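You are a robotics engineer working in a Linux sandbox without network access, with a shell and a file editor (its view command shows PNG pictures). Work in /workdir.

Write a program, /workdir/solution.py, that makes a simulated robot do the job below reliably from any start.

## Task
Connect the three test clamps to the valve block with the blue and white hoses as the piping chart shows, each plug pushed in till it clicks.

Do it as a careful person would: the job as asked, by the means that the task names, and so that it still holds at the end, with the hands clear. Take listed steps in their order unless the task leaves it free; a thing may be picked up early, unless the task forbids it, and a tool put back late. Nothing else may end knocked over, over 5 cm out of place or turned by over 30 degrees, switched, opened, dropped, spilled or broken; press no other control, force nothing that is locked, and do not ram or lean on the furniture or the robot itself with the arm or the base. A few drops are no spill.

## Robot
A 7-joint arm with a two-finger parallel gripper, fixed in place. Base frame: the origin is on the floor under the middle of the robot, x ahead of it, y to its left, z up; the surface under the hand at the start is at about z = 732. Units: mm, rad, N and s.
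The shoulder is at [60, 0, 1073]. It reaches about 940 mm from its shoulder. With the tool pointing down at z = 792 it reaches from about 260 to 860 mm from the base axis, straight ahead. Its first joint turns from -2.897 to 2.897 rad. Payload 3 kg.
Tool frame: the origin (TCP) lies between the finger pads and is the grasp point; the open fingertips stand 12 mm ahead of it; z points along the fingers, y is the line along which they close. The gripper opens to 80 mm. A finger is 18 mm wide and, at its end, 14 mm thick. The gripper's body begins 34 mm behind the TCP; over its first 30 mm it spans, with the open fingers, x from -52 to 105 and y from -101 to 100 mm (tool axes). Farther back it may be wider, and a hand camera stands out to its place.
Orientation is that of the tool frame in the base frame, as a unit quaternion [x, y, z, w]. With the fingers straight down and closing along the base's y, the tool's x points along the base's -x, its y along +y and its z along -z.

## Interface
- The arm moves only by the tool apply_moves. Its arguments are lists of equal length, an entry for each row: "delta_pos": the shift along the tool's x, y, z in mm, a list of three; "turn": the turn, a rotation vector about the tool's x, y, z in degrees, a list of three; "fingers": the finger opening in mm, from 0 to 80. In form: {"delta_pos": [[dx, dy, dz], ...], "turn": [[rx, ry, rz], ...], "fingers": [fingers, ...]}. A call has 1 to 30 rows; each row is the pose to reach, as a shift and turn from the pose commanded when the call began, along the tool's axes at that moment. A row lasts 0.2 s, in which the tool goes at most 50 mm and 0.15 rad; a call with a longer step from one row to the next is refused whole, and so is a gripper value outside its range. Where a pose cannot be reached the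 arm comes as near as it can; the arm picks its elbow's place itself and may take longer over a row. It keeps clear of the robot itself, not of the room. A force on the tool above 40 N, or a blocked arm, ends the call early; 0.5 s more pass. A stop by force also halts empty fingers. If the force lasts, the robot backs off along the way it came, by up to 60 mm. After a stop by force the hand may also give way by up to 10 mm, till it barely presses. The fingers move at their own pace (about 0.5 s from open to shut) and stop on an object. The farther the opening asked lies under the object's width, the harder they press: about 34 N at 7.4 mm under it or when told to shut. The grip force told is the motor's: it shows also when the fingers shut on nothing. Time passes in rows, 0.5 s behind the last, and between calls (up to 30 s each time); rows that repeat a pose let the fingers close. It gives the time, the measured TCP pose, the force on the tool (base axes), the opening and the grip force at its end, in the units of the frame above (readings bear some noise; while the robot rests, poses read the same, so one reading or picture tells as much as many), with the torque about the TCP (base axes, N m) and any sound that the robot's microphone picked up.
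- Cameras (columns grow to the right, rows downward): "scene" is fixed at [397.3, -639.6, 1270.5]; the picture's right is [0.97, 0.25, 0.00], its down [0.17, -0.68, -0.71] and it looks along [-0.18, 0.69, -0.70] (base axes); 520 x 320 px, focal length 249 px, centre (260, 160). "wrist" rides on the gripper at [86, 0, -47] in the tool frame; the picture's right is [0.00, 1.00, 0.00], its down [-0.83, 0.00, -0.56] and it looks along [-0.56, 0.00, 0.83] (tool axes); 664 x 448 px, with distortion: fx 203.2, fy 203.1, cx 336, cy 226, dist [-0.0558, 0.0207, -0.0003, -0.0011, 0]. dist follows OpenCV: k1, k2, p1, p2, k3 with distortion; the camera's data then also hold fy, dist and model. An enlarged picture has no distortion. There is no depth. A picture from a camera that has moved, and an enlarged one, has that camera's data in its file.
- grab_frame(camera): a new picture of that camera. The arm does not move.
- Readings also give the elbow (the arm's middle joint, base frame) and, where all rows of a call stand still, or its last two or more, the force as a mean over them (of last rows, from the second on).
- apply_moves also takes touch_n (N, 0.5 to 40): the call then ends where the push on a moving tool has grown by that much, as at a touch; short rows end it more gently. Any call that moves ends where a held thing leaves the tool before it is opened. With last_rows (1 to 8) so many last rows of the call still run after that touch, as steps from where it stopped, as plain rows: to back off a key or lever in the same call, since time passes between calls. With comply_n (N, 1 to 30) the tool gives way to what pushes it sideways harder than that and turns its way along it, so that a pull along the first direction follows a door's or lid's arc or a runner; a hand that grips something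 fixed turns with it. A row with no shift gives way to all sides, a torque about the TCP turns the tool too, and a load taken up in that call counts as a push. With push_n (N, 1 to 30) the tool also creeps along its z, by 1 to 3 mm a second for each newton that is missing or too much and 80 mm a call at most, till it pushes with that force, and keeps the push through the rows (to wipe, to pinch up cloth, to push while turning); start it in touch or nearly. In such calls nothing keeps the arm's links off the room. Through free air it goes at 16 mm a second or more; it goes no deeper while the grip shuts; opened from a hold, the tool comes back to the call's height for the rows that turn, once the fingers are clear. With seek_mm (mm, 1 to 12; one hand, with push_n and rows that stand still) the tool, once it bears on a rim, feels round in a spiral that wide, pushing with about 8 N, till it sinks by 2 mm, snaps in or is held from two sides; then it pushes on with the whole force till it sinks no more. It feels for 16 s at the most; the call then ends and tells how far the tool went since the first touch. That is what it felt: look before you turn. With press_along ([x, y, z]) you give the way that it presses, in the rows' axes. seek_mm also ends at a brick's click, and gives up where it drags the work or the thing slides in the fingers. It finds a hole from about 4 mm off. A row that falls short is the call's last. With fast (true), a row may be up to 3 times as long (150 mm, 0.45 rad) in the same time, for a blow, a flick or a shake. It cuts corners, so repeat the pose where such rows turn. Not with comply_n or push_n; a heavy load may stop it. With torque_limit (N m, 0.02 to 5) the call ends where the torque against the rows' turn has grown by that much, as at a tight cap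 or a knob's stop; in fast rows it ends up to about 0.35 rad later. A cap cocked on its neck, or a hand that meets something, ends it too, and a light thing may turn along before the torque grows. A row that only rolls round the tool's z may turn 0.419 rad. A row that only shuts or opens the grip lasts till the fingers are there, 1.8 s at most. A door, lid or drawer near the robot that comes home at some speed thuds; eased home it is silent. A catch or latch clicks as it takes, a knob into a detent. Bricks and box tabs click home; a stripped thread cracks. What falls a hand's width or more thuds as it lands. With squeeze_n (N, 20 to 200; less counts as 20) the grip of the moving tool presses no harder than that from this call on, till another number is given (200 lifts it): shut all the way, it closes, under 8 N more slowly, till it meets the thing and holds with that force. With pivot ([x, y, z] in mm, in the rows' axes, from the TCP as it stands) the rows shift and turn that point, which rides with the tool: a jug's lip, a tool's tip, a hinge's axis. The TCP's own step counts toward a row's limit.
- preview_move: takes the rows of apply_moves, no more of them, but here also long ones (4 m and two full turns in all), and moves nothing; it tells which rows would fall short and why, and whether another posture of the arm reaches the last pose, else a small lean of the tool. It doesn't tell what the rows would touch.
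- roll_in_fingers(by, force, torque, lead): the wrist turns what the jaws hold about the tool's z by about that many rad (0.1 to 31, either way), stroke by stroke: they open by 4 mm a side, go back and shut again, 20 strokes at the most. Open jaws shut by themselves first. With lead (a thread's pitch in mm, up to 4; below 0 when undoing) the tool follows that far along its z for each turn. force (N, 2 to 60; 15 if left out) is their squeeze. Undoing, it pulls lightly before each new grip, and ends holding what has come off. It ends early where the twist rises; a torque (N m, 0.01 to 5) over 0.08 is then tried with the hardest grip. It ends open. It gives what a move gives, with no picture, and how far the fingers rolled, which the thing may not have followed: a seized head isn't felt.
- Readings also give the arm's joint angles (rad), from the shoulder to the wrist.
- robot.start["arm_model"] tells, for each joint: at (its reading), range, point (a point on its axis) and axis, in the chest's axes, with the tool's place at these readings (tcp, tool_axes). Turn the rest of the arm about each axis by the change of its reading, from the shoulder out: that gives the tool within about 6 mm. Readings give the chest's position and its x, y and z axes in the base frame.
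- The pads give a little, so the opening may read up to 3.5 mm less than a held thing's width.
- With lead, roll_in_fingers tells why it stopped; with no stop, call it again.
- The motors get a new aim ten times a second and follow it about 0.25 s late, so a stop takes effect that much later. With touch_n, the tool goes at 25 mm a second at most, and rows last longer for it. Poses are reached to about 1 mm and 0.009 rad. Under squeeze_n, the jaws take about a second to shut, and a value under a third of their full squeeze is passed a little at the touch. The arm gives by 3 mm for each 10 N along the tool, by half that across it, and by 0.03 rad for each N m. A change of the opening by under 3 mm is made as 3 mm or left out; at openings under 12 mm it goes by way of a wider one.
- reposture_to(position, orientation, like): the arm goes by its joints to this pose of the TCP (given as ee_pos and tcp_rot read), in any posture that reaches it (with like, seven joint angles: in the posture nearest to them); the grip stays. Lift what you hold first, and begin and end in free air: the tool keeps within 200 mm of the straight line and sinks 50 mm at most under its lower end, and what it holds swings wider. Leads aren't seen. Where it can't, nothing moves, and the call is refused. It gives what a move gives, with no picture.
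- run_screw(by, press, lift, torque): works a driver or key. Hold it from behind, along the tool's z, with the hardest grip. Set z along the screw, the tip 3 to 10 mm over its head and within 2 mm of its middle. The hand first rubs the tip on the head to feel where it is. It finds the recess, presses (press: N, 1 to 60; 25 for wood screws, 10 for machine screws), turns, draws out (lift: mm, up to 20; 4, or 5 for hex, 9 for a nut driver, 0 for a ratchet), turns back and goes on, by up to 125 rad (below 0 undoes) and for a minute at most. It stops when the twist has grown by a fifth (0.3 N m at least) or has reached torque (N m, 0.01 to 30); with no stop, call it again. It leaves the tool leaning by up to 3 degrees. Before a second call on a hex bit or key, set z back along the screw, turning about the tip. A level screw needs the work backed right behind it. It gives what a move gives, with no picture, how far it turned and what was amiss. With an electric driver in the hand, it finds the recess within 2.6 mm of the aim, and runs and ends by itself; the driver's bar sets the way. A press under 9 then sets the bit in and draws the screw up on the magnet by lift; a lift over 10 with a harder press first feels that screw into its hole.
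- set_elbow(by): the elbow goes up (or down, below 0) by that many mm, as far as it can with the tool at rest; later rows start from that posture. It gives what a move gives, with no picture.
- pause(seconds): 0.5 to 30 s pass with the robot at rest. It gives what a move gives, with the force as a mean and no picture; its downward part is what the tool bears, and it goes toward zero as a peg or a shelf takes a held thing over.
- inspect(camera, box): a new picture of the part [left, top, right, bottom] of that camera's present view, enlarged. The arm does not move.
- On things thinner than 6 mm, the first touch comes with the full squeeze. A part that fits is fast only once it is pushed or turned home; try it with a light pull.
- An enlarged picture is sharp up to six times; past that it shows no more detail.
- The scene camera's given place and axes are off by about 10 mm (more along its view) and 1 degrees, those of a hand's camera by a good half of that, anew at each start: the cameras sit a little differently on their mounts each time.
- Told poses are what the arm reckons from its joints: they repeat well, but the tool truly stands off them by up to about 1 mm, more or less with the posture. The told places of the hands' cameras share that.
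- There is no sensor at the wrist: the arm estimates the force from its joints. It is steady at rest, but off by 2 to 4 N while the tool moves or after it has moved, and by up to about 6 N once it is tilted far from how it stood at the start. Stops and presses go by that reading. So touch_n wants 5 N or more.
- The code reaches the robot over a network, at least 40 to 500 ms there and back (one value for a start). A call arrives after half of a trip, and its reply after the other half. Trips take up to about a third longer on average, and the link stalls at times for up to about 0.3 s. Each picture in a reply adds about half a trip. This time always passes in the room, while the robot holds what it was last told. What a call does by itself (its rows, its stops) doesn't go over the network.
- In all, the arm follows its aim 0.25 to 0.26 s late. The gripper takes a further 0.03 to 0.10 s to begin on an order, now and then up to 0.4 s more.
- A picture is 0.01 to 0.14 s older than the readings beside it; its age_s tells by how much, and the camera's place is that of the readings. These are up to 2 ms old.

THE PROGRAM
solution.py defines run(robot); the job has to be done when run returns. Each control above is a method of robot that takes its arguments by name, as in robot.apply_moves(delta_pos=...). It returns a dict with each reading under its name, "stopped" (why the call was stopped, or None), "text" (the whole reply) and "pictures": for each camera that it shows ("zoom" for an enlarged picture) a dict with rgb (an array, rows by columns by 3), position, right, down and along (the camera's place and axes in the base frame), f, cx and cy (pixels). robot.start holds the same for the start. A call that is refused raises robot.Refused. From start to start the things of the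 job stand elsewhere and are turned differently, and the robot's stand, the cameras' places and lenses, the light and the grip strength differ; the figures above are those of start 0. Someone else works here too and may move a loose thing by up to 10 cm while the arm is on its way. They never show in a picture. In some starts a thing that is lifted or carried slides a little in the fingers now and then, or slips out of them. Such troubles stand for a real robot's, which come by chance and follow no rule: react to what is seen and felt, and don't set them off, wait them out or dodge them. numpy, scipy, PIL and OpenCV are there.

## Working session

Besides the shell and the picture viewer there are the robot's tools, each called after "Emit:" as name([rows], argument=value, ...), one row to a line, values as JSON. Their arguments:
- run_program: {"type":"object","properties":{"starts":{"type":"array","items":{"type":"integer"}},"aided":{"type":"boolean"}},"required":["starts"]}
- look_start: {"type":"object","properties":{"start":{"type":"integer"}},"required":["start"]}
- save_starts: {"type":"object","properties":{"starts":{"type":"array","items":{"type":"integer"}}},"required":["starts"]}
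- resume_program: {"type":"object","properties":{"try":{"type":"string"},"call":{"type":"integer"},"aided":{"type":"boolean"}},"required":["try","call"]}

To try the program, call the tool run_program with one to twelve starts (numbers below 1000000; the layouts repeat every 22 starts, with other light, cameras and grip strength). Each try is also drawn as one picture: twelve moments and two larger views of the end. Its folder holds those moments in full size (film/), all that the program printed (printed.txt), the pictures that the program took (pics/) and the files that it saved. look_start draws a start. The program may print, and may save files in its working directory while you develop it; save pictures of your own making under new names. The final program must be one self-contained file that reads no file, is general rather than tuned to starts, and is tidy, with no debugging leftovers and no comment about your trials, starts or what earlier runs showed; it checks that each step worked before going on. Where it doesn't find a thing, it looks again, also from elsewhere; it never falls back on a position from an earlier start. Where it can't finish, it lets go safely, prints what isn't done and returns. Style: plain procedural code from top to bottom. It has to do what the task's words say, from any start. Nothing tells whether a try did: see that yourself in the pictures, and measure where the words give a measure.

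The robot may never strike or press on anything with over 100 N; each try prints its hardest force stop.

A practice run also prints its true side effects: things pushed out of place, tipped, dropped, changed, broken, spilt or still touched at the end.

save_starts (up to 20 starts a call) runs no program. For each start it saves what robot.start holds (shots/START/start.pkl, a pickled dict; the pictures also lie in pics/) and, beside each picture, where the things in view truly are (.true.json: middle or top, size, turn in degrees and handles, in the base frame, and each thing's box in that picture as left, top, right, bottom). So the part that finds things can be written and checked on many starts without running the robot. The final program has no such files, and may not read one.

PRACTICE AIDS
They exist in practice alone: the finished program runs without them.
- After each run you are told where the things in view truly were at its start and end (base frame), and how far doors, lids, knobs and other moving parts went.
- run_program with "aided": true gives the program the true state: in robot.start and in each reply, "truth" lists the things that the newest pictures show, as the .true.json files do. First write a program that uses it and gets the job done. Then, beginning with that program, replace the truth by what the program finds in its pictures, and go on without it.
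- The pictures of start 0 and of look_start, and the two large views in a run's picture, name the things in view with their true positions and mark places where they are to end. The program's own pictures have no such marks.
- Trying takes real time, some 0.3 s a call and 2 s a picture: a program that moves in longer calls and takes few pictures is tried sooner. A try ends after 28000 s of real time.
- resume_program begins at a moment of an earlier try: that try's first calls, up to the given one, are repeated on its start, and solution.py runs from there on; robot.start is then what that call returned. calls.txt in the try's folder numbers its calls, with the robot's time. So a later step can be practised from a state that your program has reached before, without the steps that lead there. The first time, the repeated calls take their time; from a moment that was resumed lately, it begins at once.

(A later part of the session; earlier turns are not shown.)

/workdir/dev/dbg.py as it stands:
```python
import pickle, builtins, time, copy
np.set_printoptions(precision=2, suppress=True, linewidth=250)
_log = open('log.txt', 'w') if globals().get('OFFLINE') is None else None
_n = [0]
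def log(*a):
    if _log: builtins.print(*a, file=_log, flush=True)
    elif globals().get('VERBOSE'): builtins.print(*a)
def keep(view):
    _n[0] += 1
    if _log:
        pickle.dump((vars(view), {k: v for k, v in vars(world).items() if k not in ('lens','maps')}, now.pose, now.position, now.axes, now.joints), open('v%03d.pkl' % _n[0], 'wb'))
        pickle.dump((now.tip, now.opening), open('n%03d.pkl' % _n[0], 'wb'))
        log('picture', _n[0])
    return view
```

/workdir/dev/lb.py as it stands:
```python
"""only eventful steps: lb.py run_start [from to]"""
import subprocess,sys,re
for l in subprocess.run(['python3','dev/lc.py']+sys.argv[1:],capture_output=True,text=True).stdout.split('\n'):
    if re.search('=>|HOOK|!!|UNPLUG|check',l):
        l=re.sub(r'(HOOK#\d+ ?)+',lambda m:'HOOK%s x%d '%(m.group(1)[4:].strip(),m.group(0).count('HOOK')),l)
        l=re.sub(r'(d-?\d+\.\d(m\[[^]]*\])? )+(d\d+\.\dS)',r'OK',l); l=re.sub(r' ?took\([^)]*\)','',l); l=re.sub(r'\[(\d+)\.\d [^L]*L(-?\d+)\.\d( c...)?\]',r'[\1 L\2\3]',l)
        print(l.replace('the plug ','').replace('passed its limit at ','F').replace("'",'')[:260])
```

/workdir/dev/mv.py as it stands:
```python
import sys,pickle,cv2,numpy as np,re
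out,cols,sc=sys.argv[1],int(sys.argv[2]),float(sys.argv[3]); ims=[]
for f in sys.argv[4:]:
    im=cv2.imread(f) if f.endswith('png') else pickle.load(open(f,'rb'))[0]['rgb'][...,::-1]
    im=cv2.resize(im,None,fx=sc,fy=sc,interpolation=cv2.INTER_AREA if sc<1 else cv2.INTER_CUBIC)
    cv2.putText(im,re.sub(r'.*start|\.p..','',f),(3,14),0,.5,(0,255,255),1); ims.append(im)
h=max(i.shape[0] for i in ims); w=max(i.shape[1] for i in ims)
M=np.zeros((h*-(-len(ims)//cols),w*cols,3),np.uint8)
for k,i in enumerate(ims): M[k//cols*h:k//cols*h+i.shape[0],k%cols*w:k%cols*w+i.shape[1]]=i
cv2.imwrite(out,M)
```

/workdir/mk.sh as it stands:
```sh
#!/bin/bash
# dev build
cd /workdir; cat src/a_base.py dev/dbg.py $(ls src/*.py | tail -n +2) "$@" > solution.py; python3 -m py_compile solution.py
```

Emit:
run_program(starts=[337,344,500,501,502,503,504,505,506,507,508,509])

```text
start 337: the program ran to its end; ended at 32 s after 16 calls; force stops 0; side effects: none; picture: runs/042_start337/film.png
truly, at the start (base frame, mm): blue test hose middle [212.0, 630.0, 732.0]; blue hose plug middle [319.0, 652.0, 728.0], turned -166.0 degrees; blue hose plug middle [326.0, 610.0, 728.0], turned -168.0 degrees; blue test hose middle [-103.0, 735.0, 724.0]; blue hose plug middle [-13.0, 805.0, 728.0], turned -153.0 degrees; blue hose plug middle [6.0, 768.0, 728.0], turned -153.0 degrees; blue test hose middle [502.0, 322.0, 724.0]; blue hose plug middle [545.0, 430.0, 728.0], turned -139.0 degrees; blue hose plug middle [573.0, 399.0, 728.0], turned -139.0 degrees; white test hose middle [135.0, 600.0, 724.0]; white hose plug middle [172.0, 707.0, 728.0], turned -120.0 degrees; white hose plug middle [208.0, 686.0, 728.0], turned -121.0 degrees; white test hose middle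 [355.0, 199.0, 724.0]; white hose plug middle [437.0, 282.0, 728.0], turned -170.0 degrees; white hose plug middle [447.0, 241.0, 728.0], turned -167.0 degrees; white test hose middle [610.0, 194.0, 724.0]
truly, at the end (base frame, mm): blue test hose middle [212.0, 630.0, 732.0]; blue hose plug middle [319.0, 652.0, 728.0], turned -166.0 degrees; blue hose plug middle [326.0, 610.0, 728.0], turned -168.0 degrees; blue test hose middle [-103.0, 735.0, 724.0]; blue hose plug middle [-13.0, 805.0, 728.0], turned -153.0 degrees; blue hose plug middle [6.0, 768.0, 728.0], turned -153.0 degrees; blue test hose middle [502.0, 322.0, 724.0]; blue hose plug middle [545.0, 430.0, 728.0], turned -139.0 degrees; blue hose plug middle [573.0, 399.0, 728.0], turned -139.0 degrees; white test hose middle [135.0, 600.0, 724.0]; white hose plug middle [172.0, 707.0, 728.0], turned -120.0 degrees; white hose plug middle [208.0, 686.0, 728.0], turned -121.0 degrees; white test hose middle [355.0, 199.0, 724.0]; white hose plug middle [437.0, 282.0, 728.0], turned -170.0 degrees; white hose plug middle [447.0, 241.0, 728.0], turned -167.0 degrees; white test hose middle [610.0, 194.0, 724.0]
11 w+2.7 w+2.6 b+2.5 b+2.5 b+2.5 b+2.4 w+2.7 w+2.7 b+2.6 b+2.6 w-2.3 warm 0.39 bwbwbw

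start 344: the program ran to its end; ended at 34 s after 16 calls; force stops 0; side effects: none; picture: runs/042_start344/film.png
truly, at the start (base frame, mm): blue test hose middle [477.0, 323.0, 724.0]; blue hose plug middle [579.0, 366.0, 728.0], turned -162.0 degrees; blue hose plug middle [592.0, 326.0, 728.0], turned -160.0 degrees; blue test hose middle [468.0, 505.0, 724.0]; blue hose plug middle [582.0, 499.0, 728.0], turned 166.0 degrees; blue hose plug middle [572.0, 458.0, 728.0], turned 166.0 degrees; blue test hose middle [428.0, -273.0, 726.0]; blue hose plug middle [515.0, -200.0, 728.0], turned -115.0 degrees; blue hose plug middle [536.0, -237.0, 728.0], turned -148.0 degrees; white test hose middle [546.0, 367.0, 725.0]; white hose plug middle [657.0, 375.0, 728.0], turned 178.0 degrees; white hose plug middle [656.0, 333.0, 728.0], turned 174.0 degrees; white test hose middle [573.0, -106.0, 725.0]; white hose plug middle [624.0, -16.0, 728.0], turned 176.0 degrees; white hose plug middle [610.0, -46.0, 728.0], turned 5.0 degrees; white test hose middle [392.0, -290.0, 727.0]
truly, at the end (base frame, mm): blue test hose middle [477.0, 323.0, 724.0]; blue hose plug middle [579.0, 366.0, 728.0], turned -162.0 degrees; blue hose plug middle [592.0, 326.0, 728.0], turned -160.0 degrees; blue test hose middle [468.0, 505.0, 724.0]; blue hose plug middle [582.0, 499.0, 728.0], turned 166.0 degrees; blue hose plug middle [572.0, 458.0, 728.0], turned 166.0 degrees; blue test hose middle [428.0, -273.0, 726.0]; blue hose plug middle [515.0, -200.0, 728.0], turned -115.0 degrees; blue hose plug middle [536.0, -237.0, 728.0], turned -148.0 degrees; white test hose middle [546.0, 367.0, 725.0]; white hose plug middle [657.0, 375.0, 728.0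], turned 178.0 degrees; white hose plug middle [656.0, 333.0, 728.0], turned 174.0 degrees; white test hose middle [573.0, -106.0, 725.0]; white hose plug middle [624.0, -16.0, 728.0], turned 176.0 degrees; white hose plug middle [610.0, -46.0, 728.0], turned 5.0 degrees; white test hose middle [392.0, -290.0, 727.0]
12 b+2.7 w+2.6 w+2.6 b+2.6 b+2.5 b+2.5 w+3.0 w+2.9 w+2.8 w+2.7 b+2.6 b+2.5 warm 0.35 bwbwbw

start 500: the program ran to its end; ended at 39 s after 16 calls; force stops 0; side effects: none; picture: runs/042_start500/film.png
truly, at the start (base frame, mm): blue test hose middle [246.0, 554.0, 724.0]; blue hose plug middle [323.0, 619.0, 728.0], turned -131.0 degrees; blue hose plug middle [355.0, 591.0, 728.0], turned -134.0 degrees; blue test hose middle [147.0, 782.0, 724.0]; blue hose plug middle [256.0, 817.0, 728.0], turned -173.0 degrees; blue hose plug middle [261.0, 775.0, 728.0], turned -173.0 degrees; blue test hose middle [482.0, 76.0, 724.0]; blue hose plug middle [572.0, 146.0, 728.0], turned -150.0 degrees; blue hose plug middle [591.0, 108.0, 728.0], turned -155.0 degrees; white test hose middle [241.0, 651.0, 724.0]; white hose plug middle [303.0, 746.0, 728.0], turned -133.0 degrees; white hose plug middle [333.0, 717.0, 728.0], turned -133.0 degrees; white test hose middle [505.0, 166.0, 724.0]; white hose plug middle [578.0, 252.0, 728.0], turned -140.0 degrees; white hose plug middle [606.0, 220.0, 728.0], turned -140.0 degrees; white test hose middle [637.0, 77.0, 724.0]
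truly, at the end (base frame, mm): blue test hose middle [246.0, 554.0, 724.0]; blue hose plug middle [323.0, 619.0, 728.0], turned -131.0 degrees; blue hose plug middle [355.0, 591.0, 728.0], turned -134.0 degrees; blue test hose middle [147.0, 782.0, 724.0]; blue hose plug middle [256.0, 817.0, 728.0], turned -173.0 degrees; blue hose plug middle [261.0, 775.0, 728.0], turned -173.0 degrees; blue test hose middle [482.0, 76.0, 724.0]; blue hose plug middle [572.0, 146.0, 728.0], turned -150.0 degrees; blue hose plug middle [591.0, 108.0, 728.0], turned -155.0 degrees; white test hose middle [241.0, 651.0, 724.0]; white hose plug middle [303.0, 746.0, 728.0], turned -133.0 degrees; white hose plug middle [333.0, 717.0, 728.0], turned -133.0 degrees; white test hose middle [505.0, 166.0, 724.0]; white hose plug middle [578.0, 252.0, 728.0], turned -140.0 degrees; white hose plug middle [606.0, 220.0, 728.0], turned -140.0 degrees; white test hose middle [637.0, 77.0, 724.0]
12 b+2.7 b+2.6 b+2.6 w+2.6 w+2.6 b+2.5 w+2.9 w+2.9 w+2.8 w+2.6 b+2.4 b+2.1 warm 0.34 bwbwbw

start 501: the program ran to its end; ended at 34 s after 17 calls; force stops 0; side effects: none; picture: runs/042_start501/film.png
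truly, at the start (base frame, mm): blue test hose middle [449.0, 257.0, 724.0]; blue hose plug middle [557.0, 239.0, 728.0], turned 162.0 degrees; blue hose plug middle [550.0, 199.0, 728.0], turned 159.0 degrees; blue test hose middle [453.0, 388.0, 724.0]; blue hose plug middle [529.0, 475.0, 728.0], turned -142.0 degrees; blue hose plug middle [553.0, 441.0, 728.0], turned -144.0 degrees; blue test hose middle [572.0, -314.0, 724.0]; blue hose plug middle [671.0, -259.0, 728.0], turned -161.0 degrees; blue hose plug middle [684.0, -299.0, 728.0], turned -161.0 degrees; white test hose middle [454.0, 269.0, 729.0]; white hose plug middle [538.0, 334.0, 728.0], turned -74.0 degrees; white hose plug middle [576.0, 287.0, 728.0], turned 14.0 degrees; white test hose middle [427.0, -221.0, 724.0]; white hose plug middle [540.0, -200.0, 728.0], turned 176.0 degrees; white hose plug middle [537.0, -241.0, 728.0], turned 176.0 degrees; white test hose middle [493.0, -455.0, 724.0]
truly, at the end (base frame, mm): blue test hose middle [449.0, 257.0, 724.0]; blue hose plug middle [557.0, 239.0, 728.0], turned 162.0 degrees; blue hose plug middle [550.0, 199.0, 728.0], turned 159.0 degrees; blue test hose middle [453.0, 388.0, 724.0]; blue hose plug middle [529.0, 475.0, 728.0], turned -142.0 degrees; blue hose plug middle [553.0, 441.0, 728.0], turned -144.0 degrees; blue test hose middle [572.0, -314.0, 724.0]; blue hose plug middle [671.0, -259.0, 728.0], turned -161.0 degrees; blue hose plug middle [684.0, -299.0, 728.0], turned -161.0 degrees; white test hose middle [454.0, 269.0, 729.0]; white hose plug middle [538.0, 334.0, 728.0], turned -74.0 degrees; white hose plug middle [576.0, 287.0, 728.0], turned 14.0 degrees; white test hose middle [427.0, -221.0, 724.0];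 white hose plug middle [540.0, -200.0, 728.0], turned 176.0 degrees; white hose plug middle [537.0, -241.0, 728.0], turned 176.0 degrees; white test hose middle [493.0, -455.0, 724.0]
12 w+3.1 w+3.0 b+3.0 b+2.9 b+2.9 b+2.9 w+3.1 w+3.0 w+3.0 w+2.9 b+2.9 b+2.9 warm 0.34 bwbwbw

start 502: the program ran to its end; ended at 34 s after 16 calls; force stops 0; side effects: none; picture: runs/042_start502/film.png
truly, at the start (base frame, mm): blue test hose middle [201.0, 593.0, 724.0]; blue hose plug middle [266.0, 687.0, 728.0], turned -135.0 degrees; blue hose plug middle [295.0, 657.0, 728.0], turned -135.0 degrees; blue test hose middle [-86.0, 690.0, 724.0]; blue hose plug middle [-12.0, 776.0, 728.0], turned -142.0 degrees; blue hose plug middle [14.0, 742.0, 728.0], turned -142.0 degrees; blue test hose middle [601.0, 276.0, 724.0]; blue hose plug middle [624.0, 390.0, 728.0], turned -131.0 degrees; blue hose plug middle [655.0, 361.0, 728.0], turned -134.0 degrees; white test hose middle [88.0, 652.0, 724.0]; white hose plug middle [175.0, 725.0, 728.0], turned -151.0 degrees; white hose plug middle [196.0, 689.0, 728.0], turned -151.0 degrees; white test hose middle [512.0, 214.0, 724.0]; white hose plug middle [550.0, 322.0, 728.0], turned -120.0 degrees; white hose plug middle [586.0, 301.0, 728.0], turned -123.0 degrees; white test hose middle [690.0, 233.0, 724.0]
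truly, at the end (base frame, mm): blue test hose middle [201.0, 593.0, 724.0]; blue hose plug middle [266.0, 687.0, 728.0], turned -135.0 degrees; blue hose plug middle [295.0, 657.0, 728.0], turned -135.0 degrees; blue test hose middle [-86.0, 690.0, 724.0]; blue hose plug middle [-12.0, 776.0, 728.0], turned -142.0 degrees; blue hose plug middle [14.0, 742.0, 728.0], turned -142.0 degrees; blue test hose middle [601.0, 276.0, 724.0]; blue hose plug middle [624.0, 390.0, 728.0], turned -131.0 degrees; blue hose plug middle [655.0, 361.0, 728.0], turned -134.0 degrees; white test hose middle [88.0, 652.0, 724.0]; white hose plug middle [175.0, 725.0, 728.0], turned -151.0 degrees; white hose plug middle [196.0, 689.0, 728.0], turned -151.0 degrees; white test hose middle [512.0, 214.0, 724.0]; white hose plug middle [550.0, 322.0, 728.0], turned -120.0 degrees; white hose plug middle [586.0, 301.0, 728.0], turned -123.0 degrees; white test hose middle [690.0, 233.0, 724.0]
12 w+3.0 w+3.0 b+2.9 b+2.9 b+2.8 b+2.3 w+3.0 b+2.8 b+2.8 w+2.8 w+2.8 w+2.5 warm 0.35 bwbwbw

start 503: the program ran to its end; ended at 33 s after 17 calls; force stops 0; side effects: none; picture: runs/042_start503/film.png
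truly, at the start (base frame, mm): blue test hose middle [527.0, 388.0, 727.0]; blue hose plug middle [639.0, 378.0, 728.0], turned 161.0 degrees; blue hose plug middle [626.0, 338.0, 728.0], turned 164.0 degrees; blue test hose middle [546.0, 507.0, 724.0]; blue hose plug middle [659.0, 517.0, 728.0], turned 174.0 degrees; blue hose plug middle [655.0, 475.0, 728.0], turned 174.0 degrees; blue test hose middle [537.0, -219.0, 724.0]; blue hose plug middle [635.0, -160.0, 728.0], turned -160.0 degrees; blue hose plug middle [649.0, -200.0, 728.0], turned -160.0 degrees; white test hose middle [398.0, 374.0, 724.0]; white hose plug middle [485.0, 447.0, 728.0], turned -151.0 degrees; white hose plug middle [505.0, 410.0, 728.0], turned -150.0 degrees; white test hose middle [349.0, -154.0, 724.0]; white hose plug middle [453.0, -108.0, 728.0], turned -167.0 degrees; white hose plug middle [463.0, -149.0, 728.0], turned -167.0 degrees; white test hose middle [593.0, -317.0, 724.0]
truly, at the end (base frame, mm): blue test hose middle [527.0, 388.0, 727.0]; blue hose plug middle [639.0, 378.0, 728.0], turned 161.0 degrees; blue hose plug middle [626.0, 338.0, 728.0], turned 164.0 degrees; blue test hose middle [546.0, 507.0, 724.0]; blue hose plug middle [659.0, 517.0, 728.0], turned 174.0 degrees; blue hose plug middle [655.0, 475.0, 728.0], turned 174.0 degrees; blue test hose middle [537.0, -219.0, 724.0]; blue hose plug middle [635.0, -160.0, 728.0], turned -160.0 degrees; blue hose plug middle [649.0, -200.0, 728.0], turned -160.0 degrees; white test hose middle [398.0, 374.0, 724.0]; white hose plug middle [485.0, 447.0, 728.0], turned -151.0 degrees; white hose plug middle [505.0, 410.0, 728.0], turned -150.0 degrees; white test hose middle [349.0, -154.0, 724.0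]; white hose plug middle [453.0, -108.0, 728.0], turned -167.0 degrees; white hose plug middle [463.0, -149.0, 728.0], turned -167.0 degrees; white test hose middle [593.0, -317.0, 724.0]
12 w+2.8 b+2.7 b+2.7 b+2.7 b+2.7 w+2.6 b+2.7 b+2.7 w+2.7 w+2.6 w+2.2 w+1.9 warm 0.30 bwbwbw

start 504: the program ran to its end; ended at 35 s after 17 calls; force stops 0; side effects: none; picture: runs/042_start504/film.png
truly, at the start (base frame, mm): blue test hose middle [256.0, 667.0, 730.0]; blue hose plug middle [324.0, 730.0, 728.0], turned -115.0 degrees; blue hose plug middle [361.0, 711.0, 728.0], turned -113.0 degrees; blue test hose middle [51.0, 698.0, 724.0]; blue hose plug middle [81.0, 808.0, 728.0], turned -115.0 degrees; blue hose plug middle [118.0, 790.0, 728.0], turned -115.0 degrees; blue test hose middle [561.0, 242.0, 726.0]; blue hose plug middle [660.0, 294.0, 728.0], turned -169.0 degrees; blue hose plug middle [675.0, 256.0, 728.0], turned -166.0 degrees; white test hose middle [195.0, 604.0, 724.0]; white hose plug middle [266.0, 693.0, 728.0], turned -141.0 degrees; white hose plug middle [293.0, 661.0, 728.0], turned -98.0 degrees; white test hose middle [474.0, 239.0, 725.0]; white hose plug middle [538.0, 334.0, 728.0], turned -135.0 degrees; white hose plug middle [566.0, 304.0, 728.0], turned 45.0 degrees; white test hose middle [612.0, 145.0, 724.0]
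truly, at the end (base frame, mm): blue test hose middle [256.0, 667.0, 730.0]; blue hose plug middle [324.0, 730.0, 728.0], turned -115.0 degrees; blue hose plug middle [361.0, 711.0, 728.0], turned -113.0 degrees; blue test hose middle [51.0, 698.0, 724.0]; blue hose plug middle [81.0, 808.0, 728.0], turned -115.0 degrees; blue hose plug middle [118.0, 790.0, 728.0], turned -115.0 degrees; blue test hose middle [561.0, 242.0, 726.0]; blue hose plug middle [660.0, 294.0, 728.0], turned -169.0 degrees; blue hose plug middle [675.0, 256.0, 728.0], turned -166.0 degrees; white test hose middle [195.0, 604.0, 724.0]; white hose plug middle [266.0, 693.0, 728.0], turned -141.0 degrees; white hose plug middle [293.0, 661.0, 728.0], turned -98.0 degrees; white test hose middle [474.0, 239.0, 725.0]; white hose plug middle [538.0, 334.0, 728.0], turned -135.0 degrees; white hose plug middle [566.0, 304.0, 728.0], turned 45.0 degrees; white test hose middle [612.0, 145.0, 724.0]
12 b+2.9 b+2.8 b+2.8 b+2.8 w+2.5 w+2.2 w+3.0 w+3.0 b+2.9 b+2.9 w+2.9 w+2.7 warm 0.41 bwbwbw

start 505: the program ran to its end; ended at 36 s after 17 calls; force stops 0; side effects: none; picture: runs/042_start505/film.png
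truly, at the start (base frame, mm): blue test hose middle [205.0, 545.0, 726.0]; blue hose plug middle [288.0, 622.0, 728.0], turned -89.0 degrees; blue hose plug middle [309.0, 587.0, 728.0], turned -148.0 degrees; blue test hose middle [88.0, 683.0, 724.0]; blue hose plug middle [133.0, 787.0, 728.0], turned -124.0 degrees; blue hose plug middle [168.0, 763.0, 728.0], turned -124.0 degrees; blue test hose middle [723.0, 269.0, 724.0]; blue hose plug middle [814.0, 338.0, 728.0], turned -131.0 degrees; white test hose middle [152.0, 575.0, 726.0]; white hose plug middle [187.0, 684.0, 728.0], turned -123.0 degrees; white hose plug middle [223.0, 662.0, 728.0], turned -121.0 degrees; white test hose middle [572.0, 247.0, 724.0]; white hose plug middle [648.0, 334.0, 728.0], turned -147.0 degrees; white hose plug middle [671.0, 299.0, 728.0], turned -147.0 degrees; white test hose middle [758.0, 204.0, 724.0]; white hose plug middle [825.0, 297.0, 728.0], turned -137.0 degrees
truly, at the end (base frame, mm): blue test hose middle [205.0, 545.0, 726.0]; blue hose plug middle [288.0, 622.0, 728.0], turned -89.0 degrees; blue hose plug middle [309.0, 587.0, 728.0], turned -148.0 degrees; blue test hose middle [88.0, 683.0, 724.0]; blue hose plug middle [133.0, 787.0, 728.0], turned -124.0 degrees; blue hose plug middle [168.0, 763.0, 728.0], turned -124.0 degrees; blue test hose middle [723.0, 269.0, 724.0]; blue hose plug middle [782.0, 365.0, 728.0], turned -131.0 degrees; blue hose plug middle [814.0, 338.0, 728.0], turned -131.0 degrees; white test hose middle [152.0, 575.0, 726.0]; white hose plug middle [187.0, 684.0, 728.0], turned -123.0 degrees; white hose plug middle [223.0, 662.0, 728.0], turned -121.0 degrees; white test hose middle [572.0, 247.0, 724.0]; white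 hose plug middle [648.0, 334.0, 728.0], turned -147.0 degrees; white hose plug middle [671.0, 299.0, 728.0], turned -147.0 degrees; white test hose middle [758.0, 204.0, 724.0]
12 w+2.9 w+2.9 b+2.8 b+2.8 b+2.7 b+2.6 w+2.7 w+2.7 w+2.5 b+2.5 w+2.5 b+2.4 warm 0.34 bwbwbw

start 506: the program ran to its end; ended at 34 s after 17 calls; force stops 0; side effects: none; picture: runs/042_start506/film.png
truly, at the start (base frame, mm): blue test hose middle [443.0, 248.0, 724.0]; blue hose plug middle [557.0, 248.0, 728.0], turned 170.0 degrees; blue hose plug middle [549.0, 207.0, 728.0], turned 170.0 degrees; blue test hose middle [443.0, 411.0, 725.0]; blue hose plug middle [542.0, 467.0, 728.0], turned -162.0 degrees; blue hose plug middle [554.0, 429.0, 729.0], turned -62.0 degrees; blue test hose middle [706.0, -250.0, 729.0]; blue hose plug middle [807.0, -201.0, 728.0], turned 162.0 degrees; blue hose plug middle [793.0, -241.0, 728.0], turned 156.0 degrees; white test hose middle [575.0, 394.0, 724.0]; white hose plug middle [677.0, 344.0, 728.0], turned 144.0 degrees; white hose plug middle [652.0, 310.0, 728.0], turned 144.0 degrees; white test hose middle [579.0, -260.0, 724.0]; white hose plug middle [688.0, -227.0, 728.0], turned -172.0 degrees; white hose plug middle [692.0, -268.0, 728.0], turned -176.0 degrees; white test hose middle [641.0, -385.0, 724.0]
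truly, at the end (base frame, mm): blue test hose middle [443.0, 248.0, 724.0]; blue hose plug middle [557.0, 248.0, 728.0], turned 170.0 degrees; blue hose plug middle [549.0, 207.0, 728.0], turned 170.0 degrees; blue test hose middle [443.0, 411.0, 725.0]; blue hose plug middle [542.0, 467.0, 728.0], turned -162.0 degrees; blue hose plug middle [554.0, 429.0, 729.0], turned -62.0 degrees; blue test hose middle [706.0, -250.0, 729.0]; blue hose plug middle [807.0, -201.0, 728.0], turned 162.0 degrees; blue hose plug middle [793.0, -241.0, 728.0], turned 156.0 degrees; white test hose middle [575.0, 394.0, 724.0]; white hose plug middle [677.0, 344.0, 728.0], turned 144.0 degrees; white hose plug middle [652.0, 310.0, 728.0], turned 144.0 degrees; white test hose middle [579.0, -260.0, 724.0]; white hose plug middle [688.0, -227.0, 728.0], turned -172.0 degrees; white hose plug middle [692.0, -268.0, 728.0], turned -176.0 degrees; white test hose middle [641.0, -385.0, 724.0]
12 w+3.0 w+3.0 b+2.9 b+2.9 b+2.8 b+1.9 w+2.8 b+2.8 w+2.8 b+2.8 w+2.7 w+2.1 warm 0.32 bwbwbw

start 507: the program ran to its end; ended at 30 s after 16 calls; force stops 0; side effects: none; picture: runs/042_start507/film.png
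truly, at the start (base frame, mm): blue test hose middle [533.0, 273.0, 724.0]; blue hose plug middle [629.0, 323.0, 728.0], turned -152.0 degrees; blue hose plug middle [649.0, 286.0, 728.0], turned -153.0 degrees; blue test hose middle [666.0, 507.0, 724.0]; blue hose plug middle [779.0, 498.0, 728.0], turned 165.0 degrees; blue hose plug middle [768.0, 458.0, 728.0], turned 165.0 degrees; blue test hose middle [686.0, -237.0, 724.0]; blue hose plug middle [797.0, -261.0, 728.0], turned 157.0 degrees; blue hose plug middle [780.0, -300.0, 728.0], turned 157.0 degrees; white test hose middle [692.0, 374.0, 724.0]; white hose plug middle [805.0, 364.0, 728.0], turned 164.0 degrees; white hose plug middle [793.0, 323.0, 728.0], turned 164.0 degrees; white test hose middle [600.0, -161.0, 724.0]; white hose plug middle [717.0, -153.0, 728.0], turned 158.0 degrees; white hose plug middle [701.0, -192.0, 728.0], turned 156.0 degrees; white test hose middle [618.0, -323.0, 724.0]
truly, at the end (base frame, mm): blue test hose middle [533.0, 273.0, 724.0]; blue hose plug middle [629.0, 323.0, 728.0], turned -152.0 degrees; blue hose plug middle [649.0, 286.0, 728.0], turned -153.0 degrees; blue test hose middle [666.0, 507.0, 724.0]; blue hose plug middle [779.0, 498.0, 728.0], turned 165.0 degrees; blue hose plug middle [768.0, 458.0, 728.0], turned 165.0 degrees; blue test hose middle [686.0, -237.0, 724.0]; blue hose plug middle [797.0, -261.0, 728.0], turned 157.0 degrees; blue hose plug middle [780.0, -300.0, 728.0], turned 157.0 degrees; white test hose middle [692.0, 374.0, 724.0]; white hose plug middle [805.0, 364.0, 728.0], turned 164.0 degrees; white hose plug middle [793.0, 323.0, 728.0], turned 164.0 degrees; white test hose middle [600.0, -161.0, 724.0]; white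 hose plug middle [717.0, -153.0, 728.0], turned 158.0 degrees; white hose plug middle [701.0, -192.0, 728.0], turned 156.0 degrees; white test hose middle [618.0, -323.0, 724.0]
12 b+2.9 b+2.8 b+2.8 b+2.7 w+2.6 w+2.6 w+2.8 w+2.8 w+2.8 w+2.8 b+2.7 b+2.7 warm 0.28 bwbwbw

start 508: the program ran to its end; ended at 33 s after 16 calls; force stops 0; side effects: none; picture: runs/042_start508/film.png
truly, at the start (base frame, mm): blue test hose middle [175.0, 673.0, 732.0]; blue hose plug middle [258.0, 747.0, 728.0], turned -149.0 degrees; blue hose plug middle [280.0, 711.0, 728.0], turned -150.0 degrees; blue test hose middle [152.0, 751.0, 724.0]; blue hose plug middle [227.0, 836.0, 728.0], turned -142.0 degrees; blue hose plug middle [253.0, 803.0, 728.0], turned -142.0 degrees; blue test hose middle [519.0, 193.0, 724.0]; blue hose plug middle [573.0, 293.0, 728.0], turned -129.0 degrees; blue hose plug middle [605.0, 267.0, 728.0], turned -130.0 degrees; white test hose middle [108.0, 609.0, 724.0]; white hose plug middle [197.0, 678.0, 728.0], turned -131.0 degrees; white test hose middle [394.0, 218.0, 724.0]; white hose plug middle [481.0, 294.0, 728.0], turned -157.0 degrees; white hose plug middle [498.0, 255.0, 728.0], turned -157.0 degrees; white test hose middle [611.0, 225.0, 724.0]; white hose plug middle [688.0, 313.0, 728.0], turned -165.0 degrees
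truly, at the end (base frame, mm): blue test hose middle [175.0, 673.0, 732.0]; blue hose plug middle [258.0, 747.0, 728.0], turned -149.0 degrees; blue hose plug middle [280.0, 711.0, 728.0], turned -150.0 degrees; blue test hose middle [152.0, 751.0, 724.0]; blue hose plug middle [227.0, 836.0, 728.0], turned -142.0 degrees; blue hose plug middle [253.0, 803.0, 728.0], turned -142.0 degrees; blue test hose middle [519.0, 193.0, 724.0]; blue hose plug middle [573.0, 293.0, 728.0], turned -129.0 degrees; blue hose plug middle [605.0, 267.0, 728.0], turned -130.0 degrees; white test hose middle [108.0, 609.0, 724.0]; white hose plug middle [166.0, 706.0, 728.0], turned -132.0 degrees; white hose plug middle [197.0, 678.0, 728.0], turned -131.0 degrees; white test hose middle [394.0, 218.0, 724.0]; white hose plug middle [481.0, 294.0, 728.0], turned -157.0 degrees; white hose plug middle [498.0, 255.0, 728.0], turned -157.0 degrees; white test hose middle [611.0, 225.0, 724.0]
12 w+2.8 b+2.6 b+2.6 b+2.5 b+2.5 w+2.0 w+2.8 b-2.7 w+2.7 w+2.5 w-2.5 w+2.2 warm 0.39 bwbwbw

start 509: the program ran to its end; ended at 34 s after 16 calls; force stops 0; side effects: none; picture: runs/042_start509/film.png
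truly, at the start (base frame, mm): blue test hose middle [317.0, 574.0, 724.0]; blue hose plug middle [376.0, 669.0, 728.0], turned -138.0 degrees; blue hose plug middle [409.0, 643.0, 728.0], turned -131.0 degrees; blue test hose middle [60.0, 648.0, 724.0]; blue hose plug middle [143.0, 726.0, 728.0], turned -148.0 degrees; blue hose plug middle [165.0, 690.0, 728.0], turned -148.0 degrees; blue test hose middle [653.0, 98.0, 724.0]; blue hose plug middle [712.0, 195.0, 728.0], turned -132.0 degrees; blue hose plug middle [743.0, 167.0, 728.0], turned -132.0 degrees; white test hose middle [274.0, 519.0, 728.0]; white hose plug middle [348.0, 608.0, 728.0], turned -32.0 degrees; white hose plug middle [371.0, 574.0, 728.0], turned 40.0 degrees; white test hose middle [558.0, 168.0, 724.0]; white hose plug middle [632.0, 253.0, 728.0], turned -142.0 degrees; white hose plug middle [658.0, 220.0, 728.0], turned -142.0 degrees; white test hose middle [743.0, -32.0, 724.0]
truly, at the end (base frame, mm): blue test hose middle [317.0, 574.0, 724.0]; blue hose plug middle [376.0, 669.0, 728.0], turned -138.0 degrees; blue hose plug middle [409.0, 643.0, 728.0], turned -131.0 degrees; blue test hose middle [60.0, 648.0, 724.0]; blue hose plug middle [143.0, 726.0, 728.0], turned -148.0 degrees; blue hose plug middle [165.0, 690.0, 728.0], turned -148.0 degrees; blue test hose middle [653.0, 98.0, 724.0]; blue hose plug middle [712.0, 195.0, 728.0], turned -132.0 degrees; blue hose plug middle [743.0, 167.0, 728.0], turned -132.0 degrees; white test hose middle [274.0, 519.0, 728.0]; white hose plug middle [348.0, 608.0, 728.0], turned -32.0 degrees; white hose plug middle [371.0, 574.0, 728.0], turned 40.0 degrees; white test hose middle [558.0, 168.0, 724.0]; white hose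 plug middle [632.0, 253.0, 728.0], turned -142.0 degrees; white hose plug middle [658.0, 220.0, 728.0], turned -142.0 degrees; white test hose middle [743.0, -32.0, 724.0]
12 w+3.0 b+2.9 b+2.8 b+2.8 b+2.8 w+2.4 w+2.9 w+2.9 w+2.9 b+2.8 w+2.8 b+2.8 warm 0.30 bwbwbw
```

```bash
cd /workdir; ./mk.sh; grep -E 'plug|picture|chart' runs/042_start508/log.txt | tail -16; python3 dev/mv.py v/a.png 2 1.0 runs/042_start508/v00{7,8}.pkl runs/042_start337/v00{7,8}.pkl; python3 dev/lb.py 041_start336 | cut -c1-220 | head -70
```

```text
picture 6
chart [np.float64(0.98), np.float64(0.98), np.float64(1.0), np.float64(1.0), np.float64(1.0), np.float64(1.0)] 0.52
picture 7
  plug white [134.91 241.05   8.  ] yaw 4 score 2.8 len 375 True 100.0
  plug blue [225.79 240.66   8.  ] yaw -15 score 2.6 len 370 True 153.33333333333334
  plug blue [215.38 199.84   8.  ] yaw -15 score 2.6 len 395 True 363.3333333333333
  plug blue [266.98 328.67   8.  ] yaw -7 score 2.5 len 375 True 281.6666666666667
  plug blue [261.49 287.37   8.  ] yaw -7 score 2.5 len 395 True 185.0
  plug white [132.85 284.9    8.  ] yaw 3 score 2.0 len 375 True 20.0
picture 8
  plug white [ 222.9  -376.37    8.  ] yaw -31 score 2.8 len 375 True 405.0
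  plug blue [ 130.18 -294.64    8.  ] yaw 6 score 2.7 len 365 False inf
  plug white [ 201.32 -412.37    8.  ] yaw -32 score 2.7 len 370 True 211.66666666666666
  plug white [  49.07 -278.88    8.  ] yaw -22 score 2.5 len 370 True inf
  plug white [ 134.84 -335.43    8.  ] yaw 18 score 2.5 len 310 False 161.66666666666666
  plug white [  64.31 -239.95    8.  ] yaw -23 score 2.2 len 370 True inf
#45 t466 X IN 2B white X IN: !!F47@#45 => the hand was held up on its way HOOK#45 x2 SHRUG !!pop@#45 HOOK#45 x1 !!pop@#45 check [1B, 2A, 2B, 3A, 3B, Z IN, Z OUT]
#49 t506 1B Y IN white Y IN: UNPLUG#50 !!pop@#51 #52[41 L7] 1B,y300,t100 #53[41 L7] OK
#54 t581 1B Y IN white 1B: !!left the tool@#56 => slipped out
#62 t672 X OUT 2A blue X OUT: UNPLUG#63 => in port X OUT could not be gripped
#64 t705 X OUT 2A blue X OUT: UNPLUG#65 => in port X OUT could not be gripped
#66 t733 X OUT 2A blue X OUT: UNPLUG#67 => in port X OUT could not be gripped HOOK#67 x1 
#68 t769 X OUT 2A blue X OUT: UNPLUG#69 => in port X OUT could not be gripped
#70 t797 X OUT 2A blue X OUT: UNPLUG#71 => in port X OUT could not be gripped HOOK#71 x1 
#72 t832 X OUT 2A blue X OUT: UNPLUG#73 => in port X OUT could not be gripped
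#74 t860 X OUT 2A blue X OUT: UNPLUG#75 => in port X OUT could not be gripped
#76 t891 X OUT 2A blue X OUT: UNPLUG#77 => in port X OUT could not be gripped
#78 t920 X OUT 2A blue X OUT: UNPLUG#79 => in port X OUT could not be gripped
#80 t950 X OUT 2A blue X OUT: UNPLUG#81 => did not come out of port X OUT check [2A, 2B, 3A, 3B, Z IN, Z OUT]
#86 t997 X OUT 2A blue X OUT: UNPLUG#87 => in port X OUT could not be gripped
#88 t1026 X OUT 2A blue X OUT: UNPLUG#89 => in port X OUT could not be gripped
#90 t1056 X OUT 2A blue X OUT: UNPLUG#91 => in port X OUT could not be gripped
#92 t1086 X OUT 2A blue X OUT: UNPLUG#93 !!pop@#94 #95[38 L-3] XOUT,y250,t90 #96[40 L1] OK HOOK#96 x2 
#104 t1303 X IN 2B white X IN: UNPLUG#105 !!pop@#106 #107[39 L-0] XIN,y240,t85 !!left the tool@#107 => was held up or lost on its way
#108 t1347 X IN 2B white -: aside#108 aside#109 #113[38 L-1] XIN,y245,t85 !!left the tool@#113 => was held up or lost on its way
#114 t1427 X IN 2B white -: aside#114 !!F51@#114 => the hose could not be moved aside
#115 t1460 X IN 2B white -: aside#115 !!F54@#115 => the hose could not be moved aside check [1B, 2B, 3A, 3B, X IN, Z IN, Z OUT]
#119 t1491 1B Y IN white Y IN: UNPLUG#120 !!pop@#121 #122[38 L-2] 1B,y335,t95 #123[38 L0] OK
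#124 t1564 1B Y IN white 1B: UNPLUG#125 => did not come out of port 1B check [2B, 3A, 3B, X IN, Y IN, Z IN, Z OUT]
#130 t1614 1B Y IN white 1B: UNPLUG#131 => in port 1B could not be gripped
#132 t1641 1B Y IN white 1B: UNPLUG#133 !!pop@#134 #135[37 L-2] 1B,y340,t90 #136[37 L1] OK
#137 t1714 1B Y IN white 1B: UNPLUG#138 !!pop@#139 #140[40 L-0] 1B,y300,t100 #141[39 L-4] OK
#142 t1778 1B Y IN white 1B: UNPLUG#143 !!pop@#144 #145[40 L-0] 1B,y300,t85 #146[39 L-0] OK
#147 t1843 1B Y IN white 1B: UNPLUG#148 !!pop@#149 #150[40 L-1] 1B,y240,t105 #151[39 L-0] OK
#152 t1905 1B Y IN white 1B: UNPLUG#153 => in port 1B could not be gripped
#154 t1935 1B Y IN white 1B: UNPLUG#155 !!pop@#156 #157[38 L1] 1B,y300,t80 #158[37 L-0] OK
#159 t2003 1B Y IN white 1B: => the fingers did not close on a plug
#163 t2034 1B Y IN white 1B: => is not where it was seen
#165 t2051 1B Y IN white 1B: aside#165 UNPLUG#166 !!pop@#167 !!left the tool@#167 => the hose from port 1B could not be lifted out
#168 t2102 1B Y IN white -: aside#168 !!thud@#168 => is not where it was seen
#172 t2141 1B Y IN white -: aside#173 #177[39 L0] 1B,y300,t75 #178[40 L-2] d3.6 d9.4 d10.1 d13.7 HOOK#178 x1 #179[39 L-0] OK
#180 t2248 1B Y IN white 1B: aside#180 !!thud@#180 UNPLUG#181 !!pop@#182 #183[38 L1] 1B,y265,t110 #184[37 L-1] d3.1 d8.8 d8.9 d9.2 d9.5 d10.0 #185[36 L-2] !!F40@#185 => was held up or lost over port 1B
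#197 t2499 X IN 2B white -: => no white hose was found that can be taken
```

View /workdir/v/a.png

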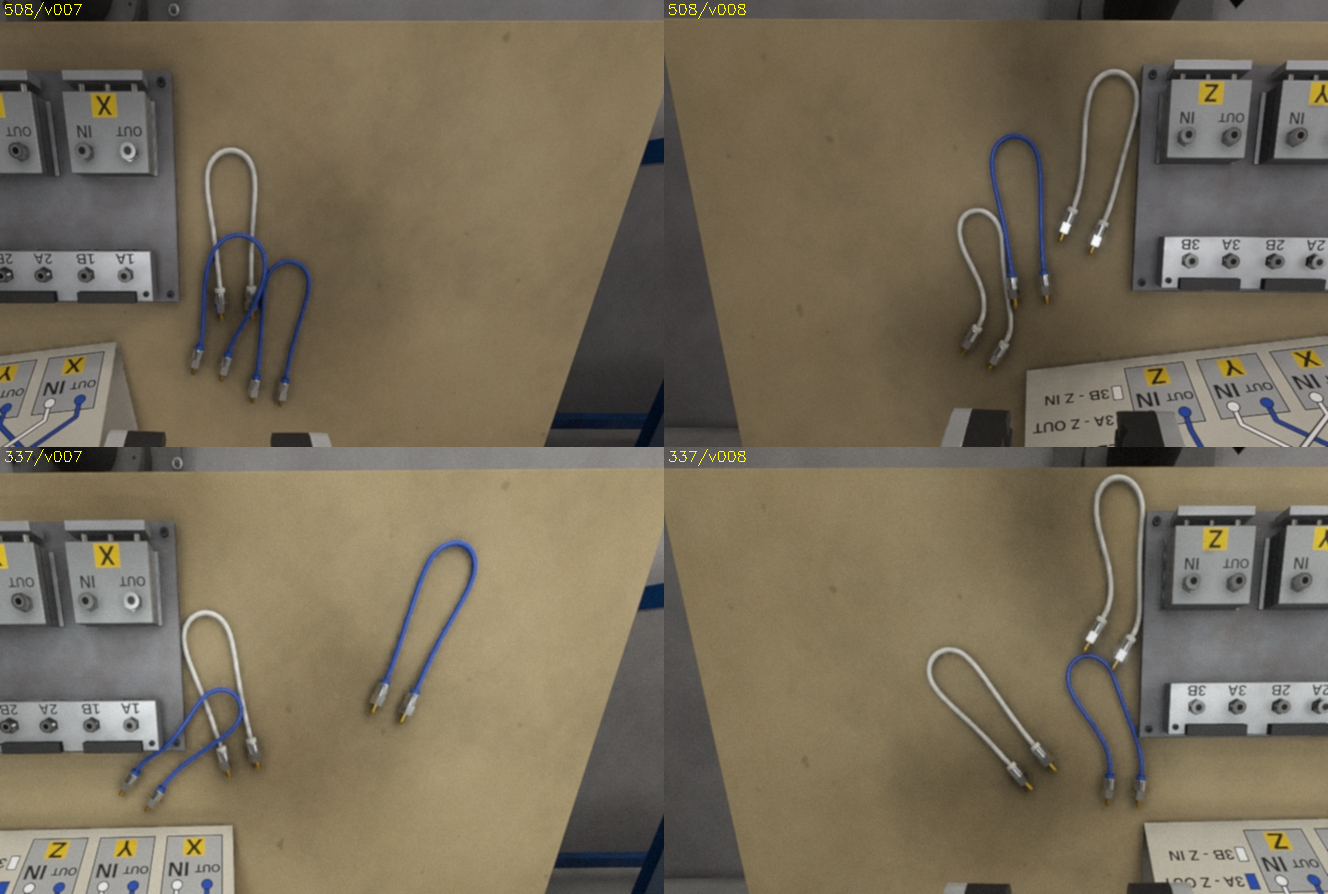

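```bash
cd /workdir; cat dev/pf.py | head -30; python3 dev/pf.py 041_start336 42 46 | cut -c1-220
```

```text
"""plate-frame log of sends: pf.py run from to"""
import sys,re,pickle,numpy as np
sys.path.insert(0,'dev'); from off import *
g=load(verbose=False); run=sys.argv[1]; a,b=int(sys.argv[2]),int(sys.argv[3]); view_of(g,f'runs/{run}/v{a:03d}.pkl'); W=g['world']; n=0
for l in open(f'runs/{run}/log.txt'):
    if l.startswith('picture'): n=int(l.split()[1])
    if not a<=n<=b: continue
    if l.startswith('send'):
        v=[np.array(x.split(),float) for x in re.findall(r'\[([^]]*)\]',l)[:3]]; p=g['seen_from'](W.plate,v[0][:3]+v[1]); t=g['seen_from'](W.plate,v[0][:3])
        st=' STOP'+(' touch' if 'changed by' in l else ' '+l.split('stopped')[1][10:50]) if 'stopped' in l else ''
        print(' t%.0f (%d,%d,%d) y%d p%d'%(float(l.split()[3]),*p,(v[0][3]-W.plate[3])%360,v[0][4]),'F',g['seen_from'](W.plate*(0,0,0,1),v[2]).round().astype(int),'w'+l.split(' w ')[1].split()[0],st+(' of (%d,%d,%d)'%tuple(t) if st else ''))
    elif l.startswith('HOOKED'): print('HOOK lever %.0f %.0f'%tuple(map(float,l.split()[-2:])))
    elif not re.match(r'  rate|  plug|way|yaws|close|slide|elbow|seek',l): print(re.sub(r' +',' ',re.sub(r'(\.\d)\d+',r'\1',l.rstrip()))[:110])
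picture 42
 t429 (84,-450,16) y18 p47 F [-2 -1  1] w14.3 
took high 0.2 width 14.3
 t430 (83,-450,71) y18 p47 F [-2  0  0] w14.3 
picture 43
held 38.8 -0.3 -5.0 (-8.5) lean -0.4 clear 0.8 width 14.3
first 245.0 trail 85.0 X IN
 t438 (-29,26,599) y169 p-13 F [ 0  0 -1] w14.3 
 t442 (-45,375,417) y244 p-43 F [-1  1 -1] w14.3 
 t446 (-72,85,199) y244 p-43 F [0 0 1] w14.3 
picture 44
held 40.0 -0.2 -7.1 (-9.1) lean -2.9 clear 0.7 width 14.3
 t448 (-70,87,108) y244 p-42 F [0 1 2] w14.3 
 t450 (-70,86,100) y244 p-42 F [-2  1  4] w14.3  STOP touch of (-70,87,96)
depth 3.9
 t452 (-70,86,94) y244 p-42 F [ 0  1 20] w14.3 
depth 10.0 [-1. 0. 18.] rock 0 torque -0.0
heard snap
 t453 (-70,86,89) y244 p-42 F [ 0  1 15] w14.3 
depth 14.3 [-1. 1. 13.] at rock 0 snap
 t454 (-70,86,89) y244 p-42 F [-1  1 20] w14.3 
 t454 (-70,86,89) y244 p-42 F [2 1 2] w14.3 
 t456 (-71,86,89) y244 p-42 F [-1  1  3] w29.4 
 t467 (-92,41,264) y244 p-42 F [-2  0  0] w29.4 
===== X IN 2B white X IN
no way miss 2.5 []
picture 45
doubts []
 t472 (154,204,213) y179 p14 F [ -8 -10 -14] w29.4  STOP  the force on the tool passed its limit  of (109,293,414)
TROUBLE the hand was held up on its way
 t474 (154,203,213) y240 p-58 F [ -7 -10 -14] w29.4 
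 t477 (150,181,227) y240 p-58 F [-3 -2 -6] w29.4  STOP touch of (150,181,264)
 t479 (145,178,217) y240 p-60 F [0 0 1] w29.4 
HOOK lever 54 -4
 t481 (153,190,218) y240 p-60 F [-4 -4 -3] w29.4  STOP touch of (178,237,264)
 t483 (144,183,211) y240 p-59 F [-1  0  1] w29.4 
HOOK lever 82 -7
SHRUG -90.0
heard pop
 t488 (143,182,248) y240 p-70 F [-3 -1  1] w29.4  STOP touch of (144,181,324)
 t490 (130,179,251) y240 p-89 F [-2  0  1] w29.4 
HOOK lever 81 28
 t492 (130,178,264) y240 p-89 F [-2 -1 -1] w29.4 
heard pop, thud
 t498 (63,90,324) y179 p22 F [-1 -1 -1] w29.4 
picture 46
 t503 (21,0,324) y179 p22 F [ 0  0 -1] w29.4 
```

```bash
cd /workdir; python3 dev/mv.py v/a.png 3 0.7 runs/041_start336/v0{42,43,44,45,46,47,48,49,62,63,64,65}.pkl
```

```text
(no output)
```

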